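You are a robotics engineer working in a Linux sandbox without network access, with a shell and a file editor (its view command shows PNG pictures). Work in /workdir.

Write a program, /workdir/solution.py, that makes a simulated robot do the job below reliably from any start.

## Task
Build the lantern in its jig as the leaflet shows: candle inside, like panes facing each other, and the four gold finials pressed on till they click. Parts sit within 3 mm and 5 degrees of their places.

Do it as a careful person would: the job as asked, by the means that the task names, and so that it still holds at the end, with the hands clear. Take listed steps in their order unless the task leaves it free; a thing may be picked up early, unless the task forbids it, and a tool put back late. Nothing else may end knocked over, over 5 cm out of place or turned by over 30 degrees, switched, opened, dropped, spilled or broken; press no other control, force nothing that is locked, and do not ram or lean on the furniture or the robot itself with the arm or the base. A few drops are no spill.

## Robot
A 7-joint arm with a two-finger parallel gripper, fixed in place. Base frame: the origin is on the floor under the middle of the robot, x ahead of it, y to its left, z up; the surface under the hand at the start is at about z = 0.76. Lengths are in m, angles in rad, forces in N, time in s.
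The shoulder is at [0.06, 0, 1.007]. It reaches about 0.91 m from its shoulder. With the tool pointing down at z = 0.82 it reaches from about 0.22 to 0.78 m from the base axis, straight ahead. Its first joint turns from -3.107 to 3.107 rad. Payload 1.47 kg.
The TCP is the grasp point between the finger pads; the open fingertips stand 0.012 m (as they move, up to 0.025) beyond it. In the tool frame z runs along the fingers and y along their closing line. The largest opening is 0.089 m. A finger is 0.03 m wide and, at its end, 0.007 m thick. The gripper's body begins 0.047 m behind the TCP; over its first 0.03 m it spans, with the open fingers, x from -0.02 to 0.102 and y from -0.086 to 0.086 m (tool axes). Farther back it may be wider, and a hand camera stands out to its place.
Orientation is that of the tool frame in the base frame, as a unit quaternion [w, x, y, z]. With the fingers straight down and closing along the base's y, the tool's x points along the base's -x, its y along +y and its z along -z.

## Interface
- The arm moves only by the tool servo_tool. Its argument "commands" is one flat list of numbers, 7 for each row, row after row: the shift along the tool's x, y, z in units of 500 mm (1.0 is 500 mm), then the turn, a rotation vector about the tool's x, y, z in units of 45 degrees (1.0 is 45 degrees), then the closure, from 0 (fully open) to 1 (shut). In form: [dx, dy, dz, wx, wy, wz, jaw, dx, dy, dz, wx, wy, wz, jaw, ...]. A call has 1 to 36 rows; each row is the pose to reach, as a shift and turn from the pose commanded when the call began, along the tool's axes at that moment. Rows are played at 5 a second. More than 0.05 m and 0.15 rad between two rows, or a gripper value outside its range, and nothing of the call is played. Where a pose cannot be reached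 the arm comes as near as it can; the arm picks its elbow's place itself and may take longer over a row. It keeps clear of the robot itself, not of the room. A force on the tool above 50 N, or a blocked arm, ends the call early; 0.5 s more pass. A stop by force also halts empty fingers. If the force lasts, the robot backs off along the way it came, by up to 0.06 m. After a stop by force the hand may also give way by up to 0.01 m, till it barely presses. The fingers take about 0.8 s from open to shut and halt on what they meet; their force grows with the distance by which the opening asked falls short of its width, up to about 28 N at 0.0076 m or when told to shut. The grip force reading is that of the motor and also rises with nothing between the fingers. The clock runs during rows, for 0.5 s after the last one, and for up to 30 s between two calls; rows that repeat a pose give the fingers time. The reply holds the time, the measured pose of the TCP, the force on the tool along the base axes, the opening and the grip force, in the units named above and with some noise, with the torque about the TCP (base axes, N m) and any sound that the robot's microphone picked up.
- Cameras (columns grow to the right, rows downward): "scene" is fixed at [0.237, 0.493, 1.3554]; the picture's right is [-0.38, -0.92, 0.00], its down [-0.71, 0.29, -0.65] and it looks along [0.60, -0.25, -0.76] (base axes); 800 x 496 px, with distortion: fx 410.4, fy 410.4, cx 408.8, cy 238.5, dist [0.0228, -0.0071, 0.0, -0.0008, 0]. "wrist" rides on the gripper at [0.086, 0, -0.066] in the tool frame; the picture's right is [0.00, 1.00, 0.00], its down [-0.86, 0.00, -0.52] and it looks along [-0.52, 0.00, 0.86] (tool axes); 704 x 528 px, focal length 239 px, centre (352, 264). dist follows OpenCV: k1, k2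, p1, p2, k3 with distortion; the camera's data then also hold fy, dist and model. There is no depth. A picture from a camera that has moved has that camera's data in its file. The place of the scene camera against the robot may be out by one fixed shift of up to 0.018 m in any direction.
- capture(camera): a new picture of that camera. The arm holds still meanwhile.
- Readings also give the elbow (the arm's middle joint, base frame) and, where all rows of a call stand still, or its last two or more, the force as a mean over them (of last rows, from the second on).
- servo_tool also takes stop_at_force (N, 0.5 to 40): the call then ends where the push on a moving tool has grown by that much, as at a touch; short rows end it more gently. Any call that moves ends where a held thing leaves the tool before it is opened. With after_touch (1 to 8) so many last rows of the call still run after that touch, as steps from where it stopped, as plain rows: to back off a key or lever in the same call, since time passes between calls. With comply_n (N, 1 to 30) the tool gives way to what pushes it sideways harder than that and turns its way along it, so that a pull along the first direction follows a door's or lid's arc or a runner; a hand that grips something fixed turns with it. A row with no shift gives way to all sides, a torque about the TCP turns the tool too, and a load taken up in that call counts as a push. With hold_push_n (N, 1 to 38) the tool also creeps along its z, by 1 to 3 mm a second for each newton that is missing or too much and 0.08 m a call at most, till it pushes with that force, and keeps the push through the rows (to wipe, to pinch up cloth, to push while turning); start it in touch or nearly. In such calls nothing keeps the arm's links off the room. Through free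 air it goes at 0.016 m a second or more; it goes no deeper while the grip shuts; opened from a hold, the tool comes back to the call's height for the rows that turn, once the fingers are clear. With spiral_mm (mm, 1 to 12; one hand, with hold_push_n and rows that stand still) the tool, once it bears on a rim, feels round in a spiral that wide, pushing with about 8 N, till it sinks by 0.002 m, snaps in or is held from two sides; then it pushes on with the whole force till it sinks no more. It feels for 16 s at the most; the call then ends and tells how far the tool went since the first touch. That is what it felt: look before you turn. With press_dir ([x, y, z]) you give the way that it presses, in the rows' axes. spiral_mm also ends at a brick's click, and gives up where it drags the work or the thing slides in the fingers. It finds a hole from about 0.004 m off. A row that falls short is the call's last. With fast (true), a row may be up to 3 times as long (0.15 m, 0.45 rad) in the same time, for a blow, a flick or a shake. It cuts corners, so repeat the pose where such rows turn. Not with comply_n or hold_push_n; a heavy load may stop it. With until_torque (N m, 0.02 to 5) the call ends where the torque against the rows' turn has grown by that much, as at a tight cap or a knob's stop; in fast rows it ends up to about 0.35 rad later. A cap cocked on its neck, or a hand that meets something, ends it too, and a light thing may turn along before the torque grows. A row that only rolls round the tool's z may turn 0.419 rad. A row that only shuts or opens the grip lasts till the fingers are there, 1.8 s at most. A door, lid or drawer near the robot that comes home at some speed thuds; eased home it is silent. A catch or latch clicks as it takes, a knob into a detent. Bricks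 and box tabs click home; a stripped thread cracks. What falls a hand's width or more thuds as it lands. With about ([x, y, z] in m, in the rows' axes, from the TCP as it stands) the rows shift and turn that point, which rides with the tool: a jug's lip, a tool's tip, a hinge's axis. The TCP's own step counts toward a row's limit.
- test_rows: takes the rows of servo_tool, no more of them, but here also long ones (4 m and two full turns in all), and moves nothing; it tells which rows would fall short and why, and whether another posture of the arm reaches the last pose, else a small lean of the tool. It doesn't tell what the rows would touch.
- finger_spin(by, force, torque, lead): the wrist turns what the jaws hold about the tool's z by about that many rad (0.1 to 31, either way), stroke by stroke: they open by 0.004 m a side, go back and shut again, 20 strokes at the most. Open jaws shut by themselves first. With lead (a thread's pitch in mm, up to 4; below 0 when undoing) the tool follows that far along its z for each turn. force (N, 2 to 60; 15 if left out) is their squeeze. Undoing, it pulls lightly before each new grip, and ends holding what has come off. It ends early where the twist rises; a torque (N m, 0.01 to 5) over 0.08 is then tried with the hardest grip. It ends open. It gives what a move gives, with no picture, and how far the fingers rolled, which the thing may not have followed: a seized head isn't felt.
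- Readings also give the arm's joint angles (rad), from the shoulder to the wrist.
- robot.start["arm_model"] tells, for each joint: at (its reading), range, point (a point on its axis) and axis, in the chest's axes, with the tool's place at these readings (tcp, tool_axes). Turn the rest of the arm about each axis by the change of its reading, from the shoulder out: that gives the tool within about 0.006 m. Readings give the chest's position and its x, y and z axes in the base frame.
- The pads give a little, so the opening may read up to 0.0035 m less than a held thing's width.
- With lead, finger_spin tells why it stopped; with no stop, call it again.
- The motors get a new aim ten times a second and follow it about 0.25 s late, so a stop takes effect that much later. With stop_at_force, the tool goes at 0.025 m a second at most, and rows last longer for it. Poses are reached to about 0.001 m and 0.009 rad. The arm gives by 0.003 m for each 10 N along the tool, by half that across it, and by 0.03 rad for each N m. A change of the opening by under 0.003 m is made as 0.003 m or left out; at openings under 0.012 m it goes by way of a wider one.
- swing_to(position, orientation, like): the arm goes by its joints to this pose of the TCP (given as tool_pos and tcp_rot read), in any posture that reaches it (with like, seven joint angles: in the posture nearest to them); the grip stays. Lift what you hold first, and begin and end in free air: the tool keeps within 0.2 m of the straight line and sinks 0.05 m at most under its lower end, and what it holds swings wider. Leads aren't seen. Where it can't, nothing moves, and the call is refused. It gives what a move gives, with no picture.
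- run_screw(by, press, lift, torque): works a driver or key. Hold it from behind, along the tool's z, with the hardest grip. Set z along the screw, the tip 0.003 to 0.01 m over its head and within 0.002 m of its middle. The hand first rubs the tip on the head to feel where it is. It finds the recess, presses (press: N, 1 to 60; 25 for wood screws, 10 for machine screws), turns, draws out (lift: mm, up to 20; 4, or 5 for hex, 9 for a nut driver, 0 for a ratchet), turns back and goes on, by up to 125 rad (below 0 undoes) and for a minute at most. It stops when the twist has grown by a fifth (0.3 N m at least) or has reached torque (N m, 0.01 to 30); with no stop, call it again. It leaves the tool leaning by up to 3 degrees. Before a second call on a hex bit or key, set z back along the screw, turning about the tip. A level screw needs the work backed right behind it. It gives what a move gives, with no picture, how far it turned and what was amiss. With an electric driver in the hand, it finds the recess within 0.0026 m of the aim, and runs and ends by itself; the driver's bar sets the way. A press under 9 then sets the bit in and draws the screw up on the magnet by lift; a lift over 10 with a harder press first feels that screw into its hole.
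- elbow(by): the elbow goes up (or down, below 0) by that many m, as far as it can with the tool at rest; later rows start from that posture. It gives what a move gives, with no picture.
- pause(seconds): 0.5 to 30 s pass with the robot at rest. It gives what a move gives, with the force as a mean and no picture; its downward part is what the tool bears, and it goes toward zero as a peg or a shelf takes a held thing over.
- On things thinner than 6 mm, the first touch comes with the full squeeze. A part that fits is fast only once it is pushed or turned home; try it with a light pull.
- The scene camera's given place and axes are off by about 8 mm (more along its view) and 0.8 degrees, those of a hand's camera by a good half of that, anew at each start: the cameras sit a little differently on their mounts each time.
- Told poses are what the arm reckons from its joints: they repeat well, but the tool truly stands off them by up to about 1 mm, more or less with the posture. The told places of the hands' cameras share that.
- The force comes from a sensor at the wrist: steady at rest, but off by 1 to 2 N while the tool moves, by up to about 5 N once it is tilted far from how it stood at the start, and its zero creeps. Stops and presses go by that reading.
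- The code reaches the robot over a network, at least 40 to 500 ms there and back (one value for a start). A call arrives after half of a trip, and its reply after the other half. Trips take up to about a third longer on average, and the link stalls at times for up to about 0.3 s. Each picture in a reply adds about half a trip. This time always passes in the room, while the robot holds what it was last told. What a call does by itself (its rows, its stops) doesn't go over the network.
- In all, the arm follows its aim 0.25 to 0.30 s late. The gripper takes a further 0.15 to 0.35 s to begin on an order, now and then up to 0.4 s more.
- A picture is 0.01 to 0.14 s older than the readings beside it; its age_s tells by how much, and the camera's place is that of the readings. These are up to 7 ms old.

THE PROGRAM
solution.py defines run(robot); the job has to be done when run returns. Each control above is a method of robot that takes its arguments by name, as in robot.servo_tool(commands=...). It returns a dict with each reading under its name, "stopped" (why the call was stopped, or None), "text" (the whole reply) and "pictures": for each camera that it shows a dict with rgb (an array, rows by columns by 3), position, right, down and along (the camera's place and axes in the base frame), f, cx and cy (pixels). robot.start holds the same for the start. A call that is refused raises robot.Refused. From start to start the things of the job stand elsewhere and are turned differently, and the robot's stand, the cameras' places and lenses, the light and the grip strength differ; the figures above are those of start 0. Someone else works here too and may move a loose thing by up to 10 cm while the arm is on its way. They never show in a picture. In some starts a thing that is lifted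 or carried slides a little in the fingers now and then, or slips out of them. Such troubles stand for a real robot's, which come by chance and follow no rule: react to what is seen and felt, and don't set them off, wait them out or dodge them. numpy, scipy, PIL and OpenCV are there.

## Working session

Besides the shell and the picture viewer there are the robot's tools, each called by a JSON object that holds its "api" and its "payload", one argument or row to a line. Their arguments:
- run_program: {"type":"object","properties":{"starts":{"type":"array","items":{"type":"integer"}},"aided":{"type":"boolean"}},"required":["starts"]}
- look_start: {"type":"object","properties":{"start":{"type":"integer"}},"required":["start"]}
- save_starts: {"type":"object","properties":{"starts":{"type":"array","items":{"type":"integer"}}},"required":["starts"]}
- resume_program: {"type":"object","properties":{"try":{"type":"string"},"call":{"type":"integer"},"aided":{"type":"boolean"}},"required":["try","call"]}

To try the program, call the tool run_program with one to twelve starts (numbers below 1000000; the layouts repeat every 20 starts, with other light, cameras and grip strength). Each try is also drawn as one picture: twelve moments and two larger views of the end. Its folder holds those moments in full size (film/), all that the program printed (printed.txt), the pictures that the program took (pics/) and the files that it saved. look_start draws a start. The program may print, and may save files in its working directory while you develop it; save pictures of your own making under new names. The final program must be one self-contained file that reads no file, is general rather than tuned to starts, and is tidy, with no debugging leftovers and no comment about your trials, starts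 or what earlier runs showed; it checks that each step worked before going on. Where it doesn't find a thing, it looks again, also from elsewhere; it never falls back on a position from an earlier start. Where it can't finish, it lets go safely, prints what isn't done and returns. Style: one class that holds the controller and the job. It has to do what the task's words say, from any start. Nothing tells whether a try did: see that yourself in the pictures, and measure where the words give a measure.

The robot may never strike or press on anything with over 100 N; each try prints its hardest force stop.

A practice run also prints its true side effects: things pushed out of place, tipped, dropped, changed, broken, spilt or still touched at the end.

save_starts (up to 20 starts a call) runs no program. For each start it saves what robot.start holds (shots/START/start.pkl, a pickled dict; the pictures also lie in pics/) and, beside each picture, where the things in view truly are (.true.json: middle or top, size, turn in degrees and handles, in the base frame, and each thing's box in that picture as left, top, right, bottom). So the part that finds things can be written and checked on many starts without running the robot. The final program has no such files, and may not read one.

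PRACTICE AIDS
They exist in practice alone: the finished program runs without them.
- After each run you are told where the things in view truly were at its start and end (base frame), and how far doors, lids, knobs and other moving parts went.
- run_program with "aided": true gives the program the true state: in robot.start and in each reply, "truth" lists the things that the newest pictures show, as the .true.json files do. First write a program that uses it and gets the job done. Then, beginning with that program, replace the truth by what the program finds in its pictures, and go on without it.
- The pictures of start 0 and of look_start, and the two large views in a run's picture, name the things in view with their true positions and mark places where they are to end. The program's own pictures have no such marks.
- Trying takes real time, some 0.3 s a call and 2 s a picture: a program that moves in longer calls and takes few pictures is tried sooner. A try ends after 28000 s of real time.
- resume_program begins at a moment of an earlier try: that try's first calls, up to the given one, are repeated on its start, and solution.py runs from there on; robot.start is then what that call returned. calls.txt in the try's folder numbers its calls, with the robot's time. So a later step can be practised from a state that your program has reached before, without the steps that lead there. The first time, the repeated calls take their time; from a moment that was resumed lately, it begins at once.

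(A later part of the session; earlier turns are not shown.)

```bash
cd /workdir && cat runs/012_start35/log.txt | head -150; ls runs/012_start35 runs/012_start35/pics runs/012_start35/film
```

```text
   cam [0.7 0.8 4.6] [-0.   0.7 -0.1] foot [570.2  19.4 821.3] [0. 0. 0.] from [574.  24. 822.] [0. 0. 0.] 1.0
[33 t49 p33] survey 
     candle [-74.8 174.5 -22. ] [0. 0. 0.] ERR [ 0.3 -1.1 -0.7] true yaw -90.0 tilt 0
     post [-34.8 294.7  -8. ] [ 0.  0. -0.] ERR [ 0.3 -0.9 -0.2] true yaw -90.0 tilt 0
     post [ 40.3 294.6  -8. ] [ 0.   0.  -1.5] ERR [ 0.4 -1.  -0.2] true yaw -90.0 tilt 0
     post [ 40.4 364.8  -8. ] [ 0.   0.  -0.4] ERR [ 0.5 -0.8 -0.2] true yaw -90.0 tilt 0
     post [-34.6 364.9  -8. ] [0.  0.  0.1] ERR [ 0.5 -0.7 -0.2] true yaw -90.0 tilt 0
     pink pane [  19.6 -295.   -22. ] [ 0.  0. 90.] ERR [-0.2 -0.7 -0.7] true yaw -90.0 tilt 0
     pink pane [  78.  -175.6  -22. ] [ 0.   0.  92.4] ERR [-1.8 -1.1 -0.7] true yaw -90.0 tilt 0
     blue pane [  79.5 -295.   -22. ] [ 0.  0. 90.] ERR [-0.3 -0.6 -0.7] true yaw -90.0 tilt 0
     blue pane [  19.9 -174.9  -22. ] [ 0.   0.  89.8] ERR [ 0.1 -0.5 -0.7] true yaw -90.0 tilt 0
     top frame [ 45.1 174.3 -14. ] [ 0.   0.  89.9] ERR [ 0.2 -1.3 -0.7] true yaw -90.0 tilt 0
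     finial [ -50.3 -264.4  -14. ] [0. 0. 0.] ERR [-0.1 -1.  -0.2] true yaw -90.0 tilt 0
     finial [ -50.3 -202.7  -14. ] [0. 0. 0.] ERR [-0.  -1.4 -0.2] true yaw -90.0 tilt 0
     finial [ -50.2 -140.6  -14. ] [0. 0. 0.] ERR [ 0.  -1.2 -0.2] true yaw -90.0 tilt 0
     finial [ -50.5 -325.9  -14. ] [0. 0. 0.] ERR [-0.3 -0.5 -0.2] true yaw -90.0 tilt 0
[33 t49 p33] plan ==== candle lean 0 pick 0 place 0
[36 t60 p36] measure ERR [ 1.1 -0.5 -0.7] true yaw -90.0 tilt 0 joints [0.229, 0.099, 0.194, 2.124, -0.019, 0.918, 0.429]
[41 t69 p40] pick w 0.0381
      fit candle d [0.  0.2 0. ] [-0.5  0.   0. ] n 64 s 0.70
[45 t73 p45] watch_load slide 0 [ 0.6 -0.2 36.4] [-0.5 -0.  -0. ] ERR [ 1.3 -0.5 -1.2] true yaw -90.0 tilt 0
[47 t82 p45] descend h 18.0 F [-0.2, 0.0, -0.6] T [0.0, -0.02, 0.0]
      fit candle d [-0.   0.2  0. ] [ 0.4  0.  -0. ] n 48 s 0.52
[49 t84 p49] watch_load slide 0 [ 0.6 -0.4 36.4] [-0.1 -0.  -0. ] ERR [ 1.2  0.2 -0.8] true yaw -90.0 tilt 0
      fit foot d [-0.2  0.1  0. ] [0. 0. 0.] n 66 s 1.00
      fit candle d [0.  0.2 0. ] [0.2 0.  0. ] n 47 s 0.51
[51 t85 p51] watch_load slide 0 [ 0.6 -0.6 36.4] [ 0.1 -0.  -0. ] ERR [ 0.6 -0.5 -0.5] true yaw -90.0 tilt 0
      fit foot d [-0.2  0.1  0. ] [0. 0. 0.] n 66 s 1.00
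[53 t91 p51] descend h -0.1 F [0.5, 0.1, 0.4] T [0.01, -0.02, -0.01]
      fit candle d [-0.2  0.1  0. ] [0. 0. 0.] n 68 s 0.85
[56 t95 p56] shows True ERR [ 1.  -0.5 -0.7] true yaw -90.0 tilt 0
[56 t95 p56] plan ==== post lean 0 pick 90 place 0
[60 t100 p60] measure ERR [ 0.2 -0.8 -0.2] true yaw -90.0 tilt 0 joints [0.302, 0.356, 0.342, 1.611, -0.131, 1.201, -0.902]
[65 t110 p64] pick w 0.0159
      fit post d [0. 0. 0.] [-0.1 -0.  -0. ] n 20 s 0.59
[69 t115 p69] watch_load slide 1 [-0.6 -0.  86.7] [-0.1  0.   0. ] ERR [-0.1 -0.4 -1.8] true yaw -180.0 tilt 0
[71 t124 p69] descend h 25.0 F [0.0, 0.1, -0.2] T [-0.01, 0.02, 0.0]
      fit post d [0. 0. 0.] [-0. -0.  0.] n 21 s 0.62
[73 t126 p73] watch_load slide 1 [-0.6 -0.1 86.7] [-0.1  0.   0. ] ERR [-0.7  0.  -1.9] true yaw -180.0 tilt 0
      fit foot d [-0.3 -0.3  0. ] [0. 0. 0.] n 71 s 1.00
[75 t134 p73] descend h -0.9 F [-0.1, -0.1, 0.3] T [0.0, 0.0, 0.0]
      fit post d [-0.2 -0.   0. ] [0.  0.  0.5] n 57 s 0.80
[78 t137 p78] shows True ERR [-0.2 -0.8 -0.2] true yaw -180.0 tilt 0
[78 t137 p78] plan ==== post lean 0 pick 0 place 0
[82 t142 p82] measure ERR [ 0.5 -0.7 -0.2] true yaw -90.0 tilt 0 joints [0.527, 0.501, 0.208, 1.382, -0.103, 1.271, 0.735]
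[87 t152 p86] pick w 0.0159
      fit post d [-0.   0.2  0. ] [ 0.  0. -0.] n 20 s 0.56
[91 t159 p91] watch_load slide 2 [ 0.1 -0.2 87.5] [ 0. -0. -0.] ERR [ 0.5 -0.5 -0.2] true yaw -90.0 tilt 0
[93 t168 p91] descend h 25.0 F [0.0, -0.1, -0.3] T [0.01, 0.0, 0.0]
      fit post d [ 0.  -0.1  0. ] [-0.1  0.   0. ] n 23 s 0.64
[95 t169 p95] watch_load slide 2 [ 0.1 -0.1 87.5] [-0.1 -0.  -0. ] ERR [ 0.5 -0.5 -0.2] true yaw -90.0 tilt 0
      fit foot d [-0.4  0.1  0. ] [ 0.   0.  -0.1] n 54 s 1.00
[97 t177 p95] descend h 0.5 F [0.2, -0.5, 0.3] T [-0.01, -0.04, 0.0]
      fit post d [-0.3  0.4  0. ] [ 0.   0.  -0.1] n 59 s 0.84
[100 t180 p100] shows True ERR [ 0.7 -0.6 -0.2] true yaw -90.0 tilt 0
[100 t180 p100] plan ==== post lean 0 pick -91 place 0
[104 t186 p104] measure ERR [ 0.6 -0.6 -0.2] true yaw -90.0 tilt 0 joints [0.555, 0.599, -0.054, 1.222, 0.03, 1.325, 2.098]
[109 t196 p108] pick w 0.0159
      fit post d [-0.   0.1  0. ] [-0.  0.  0.] n 21 s 0.62
[113 t202 p113] watch_load slide 0 [ 0.2 -0.1 85.5] [-0. -0. -0.] ERR [-0.2 -0.2 -0.4] true yaw 0.0 tilt 0
[115 t211 p113] descend h 25.0 F [0.1, -0.2, -0.3] T [0.01, 0.03, -0.01]
      fit post d [ 0. -0.  0.] [-0.1  0.  -0. ] n 21 s 0.62
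[117 t212 p117] watch_load slide 0 [ 0.2 -0.1 85.5] [-0.1 -0.   0. ] ERR [ 0.5 -0.1 -0.7] true yaw 1.0 tilt 0
      fit foot d [-0.4 -0.   0. ] [ 0.   0.  -0.1] n 66 s 1.00
[119 t220 p117] descend h 0.2 F [-0.1, -0.2, 0.4] T [0.0, 0.02, -0.01]
      fit post d [-0.4  0.6  0. ] [ 0.  0. -0.] n 57 s 0.80
[122 t223 p122] shows True ERR [-0.1 -0.6 -0.2] true yaw 0.0 tilt 0
[122 t223 p122] plan ==== post lean 10 pick -0 place 0
[126 t230 p126] measure ERR [ 0.4 -0.5 -0.2] true yaw -90.0 tilt 0 joints [0.567, 0.607, 0.115, 1.251, -0.19, 1.154, 0.731]
[131 t240 p130] pick w 0.0159
      fit post d [0.  0.1 0. ] [-0. -0.  0.] n 19 s 0.59
[135 t245 p135] watch_load slide 0 [-12.7  -0.1  85. ] [ -0. -10.  -0.] ERR [-0.  -0.5 -0.6] true yaw -90.0 tilt 0
[137 t254 p135] descend h 25.0 F [0.0, -0.1, -0.2] T [0.0, 0.0, 0.0]
      fit post d [0. 0. 0.] [-0.1 -0.  -0. ] n 19 s 0.59
[139 t255 p139] watch_load slide 0 [-12.7  -0.1  85. ] [ -0.1 -10.   -0. ] ERR [-0.3  0.  -1.2] true yaw -90.0 tilt 0
      fit foot d [-0.5  0.1  0. ] [ 0.   0.  -0.1] n 46 s 1.00
      fit post d [ 0. -0.  0.] [-0.1  0.   0. ] n 19 s 0.59
[141 t256 p141] watch_load slide 0 [-12.7  -0.1  85. ] [ -0.1 -10.   -0. ] ERR [-0.4 -0.5 -1.2] true yaw -90.0 tilt 0
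      fit foot d [-0.4  0.2  0. ] [ 0.   0.  -0.1] n 49 s 1.00
[143 t264 p141] descend h 0.0 F [0.2, -0.1, 0.7] T [0.01, 0.05, 0.0]
      fit post d [ 0.1 -0.1  0. ] [ 0.   0.  -0.4] n 54 s 0.76
[146 t268 p146] shows True ERR [-0.3 -0.3 -0.2] true yaw -90.0 tilt 0
[146 t268 p146] plan ==== pink pane lean 0 pick 90 place -90
[150 t273 p150] measure ERR [-0.1 -0.6 -0.7] true yaw -90.0 tilt 0 joints [-0.171, 0.305, -0.394, 1.759, 0.255, 0.967, -0.677]
[155 t285 p154] pick w 0.0027
   !!! 157 None stopped in row 15: the held thing left the tool; the commanded pose is now the measured one [0.6053, -0.1093, 1.0753] [0.1, -0.2, 0.0]
[159 t292 p154] recover 
[171 t306 p171] survey 
     blue pane [  79.8 -294.9  -22. ] [ 0.   0.  89.9] ERR [ 0.  -0.5 -0.7] true yaw -90.0 tilt 0
     top frame [ 45.2 174.6 -14. ] [ 0.  0. 90.] ERR [ 0.3 -1.  -0.7] true yaw -90.0 tilt 0
     finial [ -50.2 -202.4  -14. ] [0. 0. 0.] ERR [ 0.  -1.  -0.2] true yaw -90.0 tilt 0
     finial [ -50.4 -326.   -14. ] [0. 0. 0.] ERR [-0.1 -0.6 -0.2] true yaw -90.0 tilt 0
     finial [ -50.3 -264.3  -14. ] [0. 0. 0.] ERR [-0.  -0.9 -0.2] true yaw -90.0 tilt 0
[183 t326 p183] survey 
     blue pane [  79.7 -295.1  -22. ] [ 0.   0.  89.9] ERR [-0.1 -0.7 -0.7] true yaw -90.0 tilt 0
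     top frame [ 45.  174.5 -14. ] [ 0.  0. 90.] ERR [ 0.1 -1.1 -0.7] true yaw -90.0 tilt 0
     finial [ -50.3 -202.6  -14. ] [0. 0. 0.] ERR [-0.1 -1.2 -0.2] true yaw -90.0 tilt 0
     finial [ -50.5 -264.3  -14. ] [0. 0. 0.] ERR [-0.2 -0.9 -0.2] true yaw -90.0 tilt 0
     finial [ -50.5 -325.8  -14. ] [0. 0. 0.] ERR [-0.2 -0.4 -0.2] true yaw -90.0 tilt 0
     finial [ -50.3 -140.9  -14. ] [0. 0. 0.] ERR [-0.1 -1.5 -0.2] true yaw -90.0 tilt 0
[195 t347 p195] survey 
     blue pane [  79.8 -295.1  -22. ] [ 0.   0.  90.1] ERR [ 0.  -0.7 -0.7] true yaw -90.0 tilt 0
     top frame [ 45.1 174.6 -14. ] [ 0.   0.  90.1] ERR [ 0.2 -1.  -0.7] true yaw -90.0 tilt 0
     finial [ -50.2 -202.4  -14. ] [0. 0. 0.] ERR [-0.  -1.1 -0.2] true yaw -90.0 tilt 0
     finial [ -50.3 -326.1  -14. ] [0. 0. 0.] ERR [-0.1 -0.7 -0.2] true yaw -90.0 tilt 0
     finial [ -50.3 -264.4  -14. ] [0. 0. 0.] ERR [-0.  -1.  -0.2] true yaw -90.0 tilt 0
     finial [ -50.1 -140.2  -14. ] [0. 0. 0.] ERR [ 0.  -0.8 -0.2] true yaw -90.0 tilt 0
[196 t353 p195] let_go 
runs/012_start35:
calls.pkl
calls.txt
film
film.png
log.txt
pics
printed.txt
solution.py

runs/012_start35/film:
00_0s.png
01_18s.png
02_38s.png
03_65s.png
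04_91s.png
05_114s.png
06_141s.png
07_168s.png
08_210s.png
09_253s.png
10_297s.png
11_353s.png

runs/012_start35/pics:
000_scene.json
000_scene.png
000_wrist.json
000_wrist.png
005_wrist.json
005_wrist.png
008_wrist.json
008_wrist.png
011_wrist.json
011_wrist.png
013_wrist.json
013_wrist.png
016_wrist.json
016_wrist.png
018_wrist.json
018_wrist.png
022_wrist.json
022_wrist.png
025_wrist.json
025_wrist.png
030_wrist.json
030_wrist.png
033_wrist.json
033_wrist.png
037_wrist.json
037_wrist.png
040_wrist.json
040_wrist.png
044_wrist.json
044_wrist.png
049_wrist.json
049_wrist.png
055_wrist.json
055_wrist.png
060_wrist.json
060_wrist.png
062_wrist.json
062_wrist.png
068_wrist.json
068_wrist.png
073_wrist.json
073_wrist.png
078_wrist.json
078_wrist.png
084_wrist.json
084_wrist.png
089_wrist.json
089_wrist.png
095_wrist.json
095_wrist.png
100_wrist.json
100_wrist.png
105_wrist.json
105_wrist.png
111_wrist.json
111_wrist.png
116_wrist.json
116_wrist.png
122_wrist.json
122_wrist.png
126_wrist.json
126_wrist.png
131_wrist.json
131_wrist.png
136_wrist.json
136_wrist.png
141_wrist.json
141_wrist.png
147_wrist.json
147_wrist.png
151_wrist.json
151_wrist.png
156_wrist.json
156_wrist.png
161_wrist.json
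161_wrist.png
166_wrist.json
166_wrist.png
168_wrist.json
168_wrist.png
174_wrist.json
174_wrist.png
178_wrist.json
178_wrist.png
183_wrist.json
183_wrist.png
192_wrist.json
192_wrist.png
195_wrist.json
195_wrist.png
198_wrist.json
198_wrist.png
201_wrist.json
201_wrist.png
205_wrist.json
205_wrist.png
208_wrist.json
208_wrist.png
211_wrist.json
211_wrist.png
214_wrist.json
214_wrist.png
218_wrist.json
218_wrist.png
221_wrist.json
221_wrist.png
224_wrist.json
224_wrist.png
227_wrist.json
227_wrist.png
```

```bash
cd /workdir && cat part_a.py
```

```text
"""Builds the papered lantern: candle, posts, panes, top frame and finials, in the leaflet's order.

The hand camera is first calibrated on the lantern's foot. Every part is then found by its colour, measured by
fitting its outline, measured again in the fingers, lined up over its place and lowered by touch.
"""
from collections import Counter
from dataclasses import dataclass
from types import SimpleNamespace

import cv2
import numpy as np
from scipy.ndimage import gaussian_filter1d
from scipy.optimize import least_squares
from scipy.spatial.transform import Rotation

MM = 0.001
DEG = np.pi / 180
QUARTER = np.pi / 2


# ---------------------------------------------------------------------------------------------- geometry

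def pose(position=(0, 0, 0), turn=(0, 0, 0)):
    """A 4 x 4 pose from a position and a rotation vector."""
    matrix = np.eye(4)
    matrix[:3, :3] = Rotation.from_rotvec(turn).as_matrix()
    matrix[:3, 3] = position
    return matrix


def upright(position, yaw):
    return pose(position, (0, 0, yaw))


def shifted(matrix, by):
    return pose(by) @ matrix


def raised(matrix, by):
    return shifted(matrix, (0, 0, by))


def at_height(matrix, z):
    return raised(matrix, z - matrix[2, 3])


def inverse(matrix):
    return np.linalg.inv(matrix)


def carry(matrix, points):
    return np.asarray(points) @ matrix[:3, :3].T + matrix[:3, 3]


def rotvec(matrix):
    return Rotation.from_matrix(matrix[:3, :3]).as_rotvec()


def heading(matrix):
    return np.arctan2(matrix[1, 0], matrix[0, 0])


def apart(first, second):
    return np.linalg.norm(first[:3, 3] - second[:3, 3])


def unit(vectors):
    return vectors / np.maximum(np.linalg.norm(vectors, axis=-1, keepdims=True), 1e-12)


def grid(*axes):
    return np.stack(np.meshgrid(*axes, indexing="ij"), -1).reshape(-1, len(axes))


def box(x, y, z):
    """The corners of a box with these half widths in x and y and this span in z, all in mm."""
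    return grid((-x, x), (-y, y), z) * MM


def lathe(*profile):
    """Points on a round body given as (radius, height) pairs in mm."""
    angle = np.arange(32) * np.pi / 16
    return np.array([(r * np.cos(a), r * np.sin(a), z) for r, z in profile for a in angle]) * MM


def square_rim(centre, half, count, hole=False):
    """Points on a level square's edges with their normals, which point away from the material."""
    along = np.linspace(-1, 1, count + 2)[1:-1]
    side = np.array([(half, u * half, 0, 1, 0, 0) for u in along])
    turns = [pose(turn=(0, 0, k * QUARTER)) for k in range(4)]
    points = np.vstack([carry(turn, side[:, :3]) for turn in turns])
    normals = np.vstack([carry(turn, side[:, 3:]) for turn in turns])
    return np.hstack([(points + centre) * MM, -normals if hole else normals])


def round_hole(centre, radius, count):
    normals = np.array([(np.cos(a), np.sin(a), 0) for a in np.arange(count) * 2 * np.pi / count])
    return np.hstack([(radius * normals + centre) * MM, -normals])


# ---------------------------------------------------------------------------------------------- the kit
# A part's origin is the middle of the face that it stands on; the foot's is the middle of its top. The fingers
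# close along a part's y.

CORNERS = np.array([(48, 48, 0), (48, -48, 0), (-48, 48, 0), (-48, -48, 0)])
FOOT_RIM = np.vstack([square_rim((0, 0, 0), 65, 16)] + [square_rim(c, 5.5, 3, hole=True) for c in CORNERS])
FRAME_RIM = np.vstack([square_rim((0, 0, 8), 65, 16)] + [round_hole(c + (0, 0, 8), 5.7, 12) for c in CORNERS])
WAX = lathe((19, 0), (19, 45), (18, 46))
FLAME = lathe((1.5, 47), (2.9, 51.3), (3.2, 52.8), (2.7, 56), (0.6, 63.5))
SHAFT = box(8, 8, (0, 100))
PIN = lathe((5, 100), (5, 107), (3, 116), (1.6, 118))
TENON = box(5, 5, (-13, 0))
SHEET = box(43, 1.5, (0, 96))
HANDLE = box(45, 7, (8, 44))
CAP = lathe((8.2, 1.5), (9, 2.5), (9, 14.5), (8.3, 17.2), (6.4, 19.5), (3.4, 21), (0.5, 21.5))
BOARD_LEVEL, TABLE_LEVEL = -22 * MM, -62 * MM


@dataclass(eq=False)
class Shape:
    """One kind of part: how it looks and how it is handled."""
    name: str
    colour: str                 # the colour of its body
    solids: list                # convex pieces that together hold the part: the body, then what stands on it
    outlines: tuple = ()        # (colour, convex piece) pairs whose outline shows in pictures
    rim: np.ndarray = None      # level edges of a white plate
    probes: np.ndarray = None   # points that show the body's colour from every side
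    turns: int = 4              # in how many turns about the upright it fits its place
    rest: float = 0.0           # the level at which it waits, from the foot's top
    grip: float = 0.0           # the height of the TCP over its origin
    width: float = 0.0          # its width between the fingers
    entry: float = 0.0          # how far above its place it begins to engage
    leeway: float = 0.0         # how high it may stand and still be in
    hover: float = 12 * MM      # the gap under it while it is lined up
    skirt: float = -1.0         # the height up to which shade or a holder spoils its outline

    @property
    def hang(self):
        """How far it reaches below the TCP."""
        return self.grip - min(solid[:, 2].min() for solid in self.solids)


ROUND = 12
FOOT = Shape("foot", "white", [box(73, 73, (-22, -6)), box(65, 65, (-22, 0))], rim=FOOT_RIM)
CANDLE = Shape("candle", "cream", [WAX, FLAME], [("cream", WAX), ("gold", FLAME)],
               probes=grid((-11, 11), (-11, 11), (24, 44)) * MM, turns=ROUND,
               rest=BOARD_LEVEL, grip=36 * MM, width=38 * MM, entry=6 * MM, leeway=3.5 * MM, skirt=5 * MM)
POST = Shape("post", "teal", [SHAFT, PIN, TENON], [("teal", SHAFT)],
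             probes=grid((-4, 4), (-4, 4), (5, 35, 65, 90)) * MM,
             rest=-8 * MM, grip=86 * MM, width=16 * MM, entry=13 * MM, leeway=6 * MM)
PINK, BLUE = (Shape(colour + " pane", colour, [SHEET], [(colour, SHEET)],
                    probes=grid((-39, -13, 13, 39), (0,), (32, 52, 72, 90)) * MM, turns=2,
                    rest=BOARD_LEVEL, grip=90 * MM, width=3 * MM, entry=100 * MM, leeway=36 * MM,
                    hover=35 * MM, skirt=40 * MM)
              for colour in ("pink", "blue"))
PANES = PINK, BLUE
FRAME = Shape("top frame", "white", [box(65, 65, (0, 8)), HANDLE], rim=FRAME_RIM, turns=2,
              rest=-14 * MM, grip=39 * MM, width=14 * MM, entry=18 * MM, leeway=4.5 * MM)
FINIAL = Shape("finial", "gold", [CAP], [("gold", CAP)], probes=grid((-4, 4), (-4, 4), (9, 16)) * MM, turns=ROUND,
               rest=-14 * MM, grip=30 * MM, width=18 * MM, entry=10 * MM, leeway=5 * MM)

# The leaflet's steps: each part with its place on the foot, whose x points away from the robot.
STEPS = ([(CANDLE, upright((0, 0, -6 * MM), 0))]
         + [(POST, upright(corner * MM, 0)) for corner in CORNERS]
         + [(PINK, upright((48 * MM, 0, 0), QUARTER)), (BLUE, upright((0, 48 * MM, 0), 0)),
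            (BLUE, upright((0, -48 * MM, 0), 0)), (PINK, upright((-48 * MM, 0, 0), QUARTER))]
         + [(FRAME, upright((0, 0, 100 * MM), QUARTER))]
         + [(FINIAL, upright((corner + (0, 0, 108)) * MM, 0)) for corner in CORNERS])

# Colours as spans of log(red / green), log(blue / green) and brightness, all against the foot's white.
COLOURS = {
    "white": ((-0.08, 0.08), (-0.12, 0.1), (0.4, 1.6)),
    "teal": ((-3.0, -0.27), (-0.25, 0.3), (0.05, 0.8)),
    "gold": ((-0.05, 0.7), (-4.0, -0.58), (0.08, 1.5)),
    "cream": ((-0.06, 0.125), (-0.55, -0.1), (0.22, 1.5)),
    "pink": ((0.06, 0.8), (-0.06, 0.22), (0.15, 1.5)),
    "blue": ((-0.5, 0.0), (0.06, 0.7), (0.15, 1.5)),
}


# ---------------------------------------------------------------------------------------------- the robot

MOUNT = pose((0.0864, 0, -0.0657), (0, -31.12 * DEG, 0)) @ pose(turn=(0, 0, QUARTER))
FULL_OPENING = 0.0887
SHOULDER = np.array([0.06, 0, 1.007])
FULL_STRETCH = 0.63


def hand(position, yaw, lean=0.0):
    """A tool pose with the fingers down, the camera toward yaw and the fingers leant toward the camera's side."""
    return upright(position, yaw) @ pose(turn=(0, -lean, 0)) @ pose(turn=(np.pi, 0, 0))


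def told_pose(reading):
    w, x, y, z = reading["tcp_rot"]
    return pose(reading["tool_pos"], Rotation.from_quat((x, y, z, w)).as_rotvec())


def quaternion(tool):
    return np.roll(Rotation.from_matrix(tool[:3, :3]).as_quat(), 1).tolist()


def stretch(tool):
    """How far the wrist has to be from the shoulder for this tool pose."""
    offset = carry(tool, (0, 0, -0.247)) - SHOULDER
    along = offset @ tool[:3, 2]
    return np.hypot(np.linalg.norm(np.cross(offset, tool[:3, 2])) - 0.076, along)


def straight_path(start, goal, step):
    """Poses on the way to the goal; the turn about the upright never passes through the wrist's limit."""
    swing = heading(goal) - heading(start)
    tilt = rotvec(inverse(start) @ upright((0, 0, 0), -swing) @ goal)
    shift = goal[:3, 3] - start[:3, 3]
    count = int(max(np.linalg.norm(shift) / step, (abs(swing) + np.linalg.norm(tilt)) / 0.13)) + 1
    path = []
    for share in np.arange(1, count + 1) / count:
        path.append(upright((0, 0, 0), share * swing) @ start @ pose(turn=share * tilt))
        path[-1][:3, 3] = start[:3, 3] + share * shift
    return path


def hand_points(opening):
    """Points that fill the fingers, their links, the gripper's body and its camera, in the tool frame."""
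    half = opening / 2 / MM
    blocks = (((-15, 15), (half, half + 12), (-12, 25)), ((-17, 17), (half, half + 24), (-26, -12)),
              ((-17, 17), (half, half + 44), (-47, -35)), ((-20, 110), (0, 55), (-77, -47)),
              ((-75, 110), (0, 55), (-130, -77)))
    side = np.vstack([grid(np.linspace(*x, 12), np.linspace(*y, 5), np.linspace(*z, 4)) for x, y, z in blocks]) * MM
    return np.vstack([side, side * (1, -1, 1)])


def clearance(points, parts):
    """The least distance from these points to the boxes round the parts."""
    gaps = [1.0]
    for part in parts:
        local = carry(inverse(part.pose), points)
        for solid in part.shape.solids:
            outside = np.maximum(np.maximum(solid.min(0) - local, local - solid.max(0)), 0)
            gaps.append(np.linalg.norm(outside, axis=1).min())
    return min(gaps)


def finger_reach(opening):
    """How far the fingertips stand beyond the TCP."""
    return np.interp(opening, (0, 0.018, 0.044, 0.07, FULL_OPENING), (0.0255, 0.0253, 0.0232, 0.018, 0.012))


def finger_solids(opening):
    """Convex pieces round both fingers and their links, in the tool frame."""
    tip, half = finger_reach(opening), opening / 2
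    rings = ((0.009, tip), (0.015, tip - 0.03), (0.022, tip - 0.048), (0.045, tip - 0.062), (0.045, -0.06))
    pieces = []
    for side in (-1, 1):
        levels = [grid((-0.017, 0.017), (side * half, side * (half + thick)), (z,)) for thick, z in rings]
        pieces += [np.vstack(pair) for pair in zip(levels, levels[1:])]
    return pieces


# ---------------------------------------------------------------------------------------------- pictures

def make_picture(data, correction, opening, white):
    told = np.eye(4)
    told[:3, :3] = Rotation.from_matrix(np.column_stack([data["right"], data["down"], data["along"]])).as_matrix()
    told[:3, 3] = data["position"]
    return SimpleNamespace(
        rgb=cv2.GaussianBlur(data["rgb"].astype(np.float32), (0, 0), 0.6), told=told, camera=told @ correction,
        tool=told @ inverse(MOUNT), f=data["f"], centre=np.array([data["cx"], data["cy"]]) - 0.5,
        opening=opening, white=white, tints={})


def project(picture, points, camera=None):
    camera = picture.camera if camera is None else camera
    local = (points - camera[:3, 3]) @ camera[:3, :3]
    return picture.f * local[..., :2] / np.maximum(local[..., 2:], 0.01) + picture.centre


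def read(image, pixels):
    """Bilinear values of an image at these pixels; beyond its border they are zero."""
    flat = pixels.reshape(-1, 2).astype(np.float32)
    rows = -(-len(flat) // 1024)
    values = cv2.remap(image, np.resize(flat, (rows, 1024, 2)), None, cv2.INTER_LINEAR)
    return values.reshape(rows * 1024, -1)[:len(flat)].reshape(pixels.shape[:-1] + image.shape[2:])


def tint(picture, colour):
    """How well each pixel matches one of the kit's colours, from 0 to 1."""
    if colour not in picture.tints:
        rgb = (cv2.GaussianBlur(picture.rgb, (0, 0), 0.6) + 2) / picture.white
        measures = np.log(rgb[..., 0] / rgb[..., 1]), np.log(rgb[..., 2] / rgb[..., 1]), rgb.mean(2)
        match = 1.0
        for measure, (low, high) in zip(measures, COLOURS[colour]):
            match = match * np.clip(np.minimum(measure - low, high - measure) / 0.06 + 0.5, 0, 1)
        picture.tints[colour] = match.astype(np.float32)
    return picture.tints[colour]


def paint(mask, picture, solid, value):
    """Fills the pixels of the mask that a convex solid (base frame) covers in the picture."""
    corners = np.round(16 * np.clip(project(picture, solid), -2000, 2000)).astype(np.int32)
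    cv2.fillConvexPoly(mask, cv2.convexHull(corners), value, shift=4)


def clear_view(picture, solids=(), margin=3):
    """A mask of the pixels that neither the gripper nor these convex solids (base frame) cover."""
    height, width = picture.rgb.shape[:2]
    mask = np.zeros((height, width), np.uint8)
    mask[3:int(0.9 * height), 3:width - 3] = 1
    for solid in [carry(picture.tool, piece) for piece in finger_solids(picture.opening)] + list(solids):
        paint(mask, picture, solid, 0)
    return cv2.erode(mask, np.ones((2 * margin + 1,) * 2, np.uint8)).astype(np.float32)


def coverage(picture, shape, poses):
    """For each pose, how much more of the shape's colour than of other colours its body would cover."""
    evidence = (tint(picture, shape.colour) - 0.4) * clear_view(picture, margin=0)
    scores = []
    for placed in poses:
        body = np.zeros(evidence.shape, np.uint8)
        for solid, value in zip(shape.solids, (1, 0)):
            paint(body, picture, carry(placed, solid), value)
        scores.append(evidence[body > 0].sum())
    return np.array(scores)


def outline(picture, placed, solid):
    """Points of a convex solid that lie on its outline in the picture, with the outline's outward normals."""
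    pixels = project(picture, carry(placed, solid))
    order = cv2.convexHull(pixels.astype(np.float32), returnPoints=False).ravel()
    points, normals, run = [], [], 0.0
    for a, b in zip(order, np.roll(order, -1)):
        edge = pixels[b] - pixels[a]
        length = np.linalg.norm(edge)
        run += length
        if run < 2 or length < 0.3:
            continue
        run, count = 0.0, int(np.clip(length / 2, 1, 14))
        normal = np.array([edge[1], -edge[0]]) / length
        normal *= np.sign(normal @ (pixels[a] - pixels.mean(0)))
        points += [solid[a] + (solid[b] - solid[a]) * (k + 1) / (count + 1) for k in range(count)]
        normals += [normal] * count
    return np.reshape(points, (-1, 3)), np.reshape(normals, (-1, 2))


def rim_normals(picture, placed, rim):
    points, outward = rim[:, :3], rim[:, 3:]
    pixels = project(picture, carry(placed, points))
    along = project(picture, carry(placed, points + 0.1 * MM * np.cross(outward, (0, 0, 1)))) - pixels
    across = project(picture, carry(placed, points + 0.1 * MM * outward)) - pixels
    normals = unit(along[:, ::-1] * (1, -1))
    return normals * np.sign((normals * across).sum(1, keepdims=True))


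def find_edges(picture, pixels, normals, colour, reach):
    """Searches along each normal for where the colour (or, with none, the brightness) ends."""
    offsets = np.arange(-reach - 2, reach + 2.01, 0.25)
    line = pixels[:, None] + offsets[:, None] * normals[:, None]
    beside = (normals[:, ::-1] * (0.7, -0.7))[:, None]
    profile = sum(read(picture.rgb, line + k * beside) for k in (-1, 0, 1)) / 3
    slope = 4 * gaussian_filter1d(profile, 2.5, axis=1, order=1)
    if colour is None:
        steepness = score = -slope.mean(2)
        least = 6.0
    else:
        match = read(tint(picture, colour), line)
        steepness = np.sqrt((slope ** 2).mean(2))
        score = np.sqrt(steepness) * (np.roll(match, 7, 1) - np.roll(match, -7, 1))
        least = 0.55
    peaks = (steepness >= np.roll(steepness, 1, 1)) & (steepness > np.roll(steepness, -1, 1))
    score = score * peaks * (np.abs(offsets) <= reach)
    best = np.argmax(score / (1 + 0.5 * (offsets / reach) ** 2), 1).clip(1, len(offsets) - 2)
    rows = np.arange(len(best))
    before, top, after = (steepness[rows, best + k] for k in (-1, 0, 1))
    offset = offsets[best] + 0.125 * np.clip((before - after) / np.minimum(before - 2 * top + after, -1e-6), -2, 2)
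    return pixels + offset[:, None] * normals, score[rows, best] > least


def match_edges(picture, mask, shape, placed, reach):
    """Pairs a shape's visible edge points with edges in the picture; also tells how many were looked for."""
    groups = [(colour,) + outline(picture, placed, solid) for colour, solid in shape.outlines]
    if shape.rim is not None:
        groups.append((None, shape.rim[:, :3], rim_normals(picture, placed, shape.rim)))
    pairs, sought = [], 0
    for colour, points, normals in groups:
        pixels = project(picture, carry(placed, points))
        seen = (read(mask, pixels) > 0.5) & (points[:, 2] > shape.skirt)
        if seen.any():
            edges, found = find_edges(picture, pixels[seen], normals[seen], colour, reach)
            pairs.append(np.hstack([points[seen], edges, normals[seen]])[found])
            sought += seen.sum()
    return np.vstack(pairs) if pairs else np.zeros((0, 7)), sought


def edge_errors(picture, pairs, placed, camera=None):
    return ((project(picture, carry(placed, pairs[:, :3]), camera) - pairs[:, 3:5]) * pairs[:, 5:]).sum(1)


def soften(errors, scale):
    """Turns errors into ones whose squares grow only slowly for outliers."""
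    return np.sign(errors) * scale * np.sqrt(np.log1p((errors / scale) ** 2))


def fit_shape(views, shape, guess, spread, axes=None, reaches=(8, 4, 2)):
    """Fits a shape's pose to (picture, mask) views.

    spread gives the expected error of the guess: three shifts and three turns, along and about the axes (the
    guess's own, if none are given). The result also tells what share of the visible outline was matched.
    """
    axes = guess if axes is None else axes
    spread, local = np.asarray(spread, float), inverse(axes) @ guess
    free = np.flatnonzero(spread)

    def place(values):
        change = np.zeros(6)
        change[free] = values[:-1] * spread[free]
        return axes @ pose(change[:3], change[3:]) @ local

    def errors(values):
        placed = place(values)
        return np.concatenate([edge_errors(view[0], pairs, placed) + 0.3 * values[-1]
                               for view, (pairs, _) in zip(views, matches)])

    values = np.zeros(len(free) + 1)
    for reach in reaches:
        matches = [match_edges(picture, mask, shape, place(values), reach) for picture, mask in views]
        values = least_squares(lambda v: np.r_[soften(errors(v), max(0.5, reach / 3)) / 0.5, v], values,
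                               method="lm", max_nfev=100).x
    matched = int((np.abs(errors(values)) < 1).sum())
    sought = sum(count for _, count in matches)
    return SimpleNamespace(pose=place(values), matched=matched, share=matched / max(sought, 1))


def fit_camera(pictures, foot):
    """The hand camera's offset from its told place and the foot's pose, from many pictures of the foot."""
    spread = np.array([8 * MM] * 3 + [1 * DEG] * 3 + [20 * MM] * 3 + [5 * DEG, 0.4])

    def unpack(values):
        v = values * spread
        return pose(v[:3], v[3:6]), foot @ upright(v[6:9], v[9]), v[10]

    def errors(values):
        correction, placed, bias = unpack(values)
        return np.concatenate([edge_errors(picture, pairs, placed, picture.told @ correction) + bias
                               for picture, (pairs, _) in zip(pictures, matches)])

    values = np.zeros(len(spread))
    masks = [clear_view(picture, margin=10) for picture in pictures]
    for reach in (36, 26, 18, 10, 6, 3, 2, 2):
        correction, placed, _ = unpack(values)
        for picture in pictures:
            picture.camera = picture.told @ correction
        matches = [match_edges(picture, mask, FOOT, placed, reach) for picture, mask in zip(pictures, masks)]
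        values = least_squares(lambda v: np.r_[soften(errors(v), max(0.4, reach / 4)) / 0.4, v], values,
                               method="lm", max_nfev=200).x
    correction, placed, _ = unpack(values)
    share = (np.abs(errors(values)) < 1).sum() / max(sum(count for _, count in matches), 1)
    return correction, placed, share


def find_plate(picture, z, bore):
    """The likeliest pose of a white plate with four corner holes and a middle hole of radius bore, and its score."""
    xs, ys = np.arange(0.1, 0.9, 2 * MM), np.arange(-0.7, 0.7, 2 * MM)
    plan = read(picture.rgb.mean(2), project(picture, grid(xs, ys, (z,)))).reshape(len(xs), len(ys))
    span = np.arange(-52, 53) * 2.0
    best = 0.0, np.eye(4)
    for yaw in np.arange(-45, 45, 3) * DEG:
        local = np.abs(carry(upright((0, 0, 0), -yaw), grid(span, span, (0,)))[:, :2]).reshape(len(span), -1, 2)
        white = (local.max(2) < 65) & (np.abs(local - 48).max(2) > 5.5) & (np.linalg.norm(local, axis=2) >= bore)
        weights = (local.max(2) < 72) / (local.max(2) < 72).sum()
        pattern = white - (weights * white).sum()
        pattern /= np.sqrt((weights * pattern ** 2).sum())
        variance = cv2.filter2D(plan ** 2, -1, weights) - cv2.filter2D(plan, -1, weights) ** 2
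        scores = cv2.filter2D(plan, -1, weights * pattern) / np.sqrt(np.maximum(variance, 100))
        row, column = np.unravel_index(scores.argmax(), scores.shape)
        if scores[row, column] > best[0]:
            best = scores[row, column], upright((xs[row], ys[column], z), yaw)
    return best


def along_handle(pictures, frame):
    """The frame's pose, turned so that its x runs along the handle, which shows white across the middle hole."""
    def contrast(placed):
        hole = carry(placed, lathe(*[(radius, 8) for radius in range(6, 30, 3)]))
        total = 0.0
        for picture in pictures:
            pixels = project(picture, hole)
            hidden = 1 - read(clear_view(picture, [carry(placed, HANDLE)], margin=0), pixels)
            total += np.cov(hidden, read(picture.rgb.mean(2), pixels))[0, 1]
        return total

    return max((frame, frame @ upright((0, 0, 0), QUARTER)), key=contrast)


def colour_peaks(views, shape, foot, level):
    """Poses on and round the board at which a shape standing at this level would show its colour best."""
    places = grid(np.arange(-0.225, 0.226, 3 * MM), np.arange(-0.5, 0.501, 3 * MM), (level,))
    places = carry(foot, places[np.abs(places[:, :2]).max(1) > 0.075])
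    matches = [tint(picture, shape.colour) * mask for picture, mask in views]
    matches = [match - cv2.blur(match, (121, 121)) for match in matches]
    peaks = []
    for yaw in heading(foot) + np.array((0, QUARTER) if shape.turns == 2 else (0,)):
        probes = carry(upright((0, 0, 0), yaw), shape.probes)
        scores = [np.mean([read(match, project(picture, places + probe)) for probe in probes], 0)
                  for (picture, _), match in zip(views, matches)]
        scores = np.sort(scores, 0)[-3:].mean(0)
        for _ in range(8):
            best = scores.argmax()
            if scores[best] < 0.3:
                break
            peaks.append(upright(places[best], yaw))
            scores[np.linalg.norm(places - places[best], axis=1) < 0.03] = 0
    return peaks


def standing_spread(shape, shift):
    """The spread for fitting a part that stands upright at a known level."""
    return shift, shift, 0, 0, 0, 0 if shape.turns == ROUND else shift / 0.06


def find_parts(pictures, shape, foot, level):
    """Poses of the parts of this shape that stand at this level, the surest first."""
    views = [(picture, clear_view(picture)) for picture in pictures]
    if shape is FRAME:
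        plates = [find_plate(picture, foot[2, 3] + level + 8 * MM, 31) for picture in pictures]
        guesses = [raised(plate, -8 * MM) for score, plate in plates if score > 0.5 and apart(plate, foot) > 0.1]
    else:
        guesses = colour_peaks(views, shape, foot, level)
    fits = [fit_shape(views, shape, guess, standing_spread(shape, 6 * MM), reaches=(6, 3, 2)) for guess in guesses]
    found = []
    for fit in sorted(fits, key=lambda fit: -fit.share):
        if fit.share > 0.4 and all(apart(fit.pose, other) > 0.03 for other in found):
            found.append(along_handle(pictures, fit.pose) if shape is FRAME else fit.pose)
    return found
```

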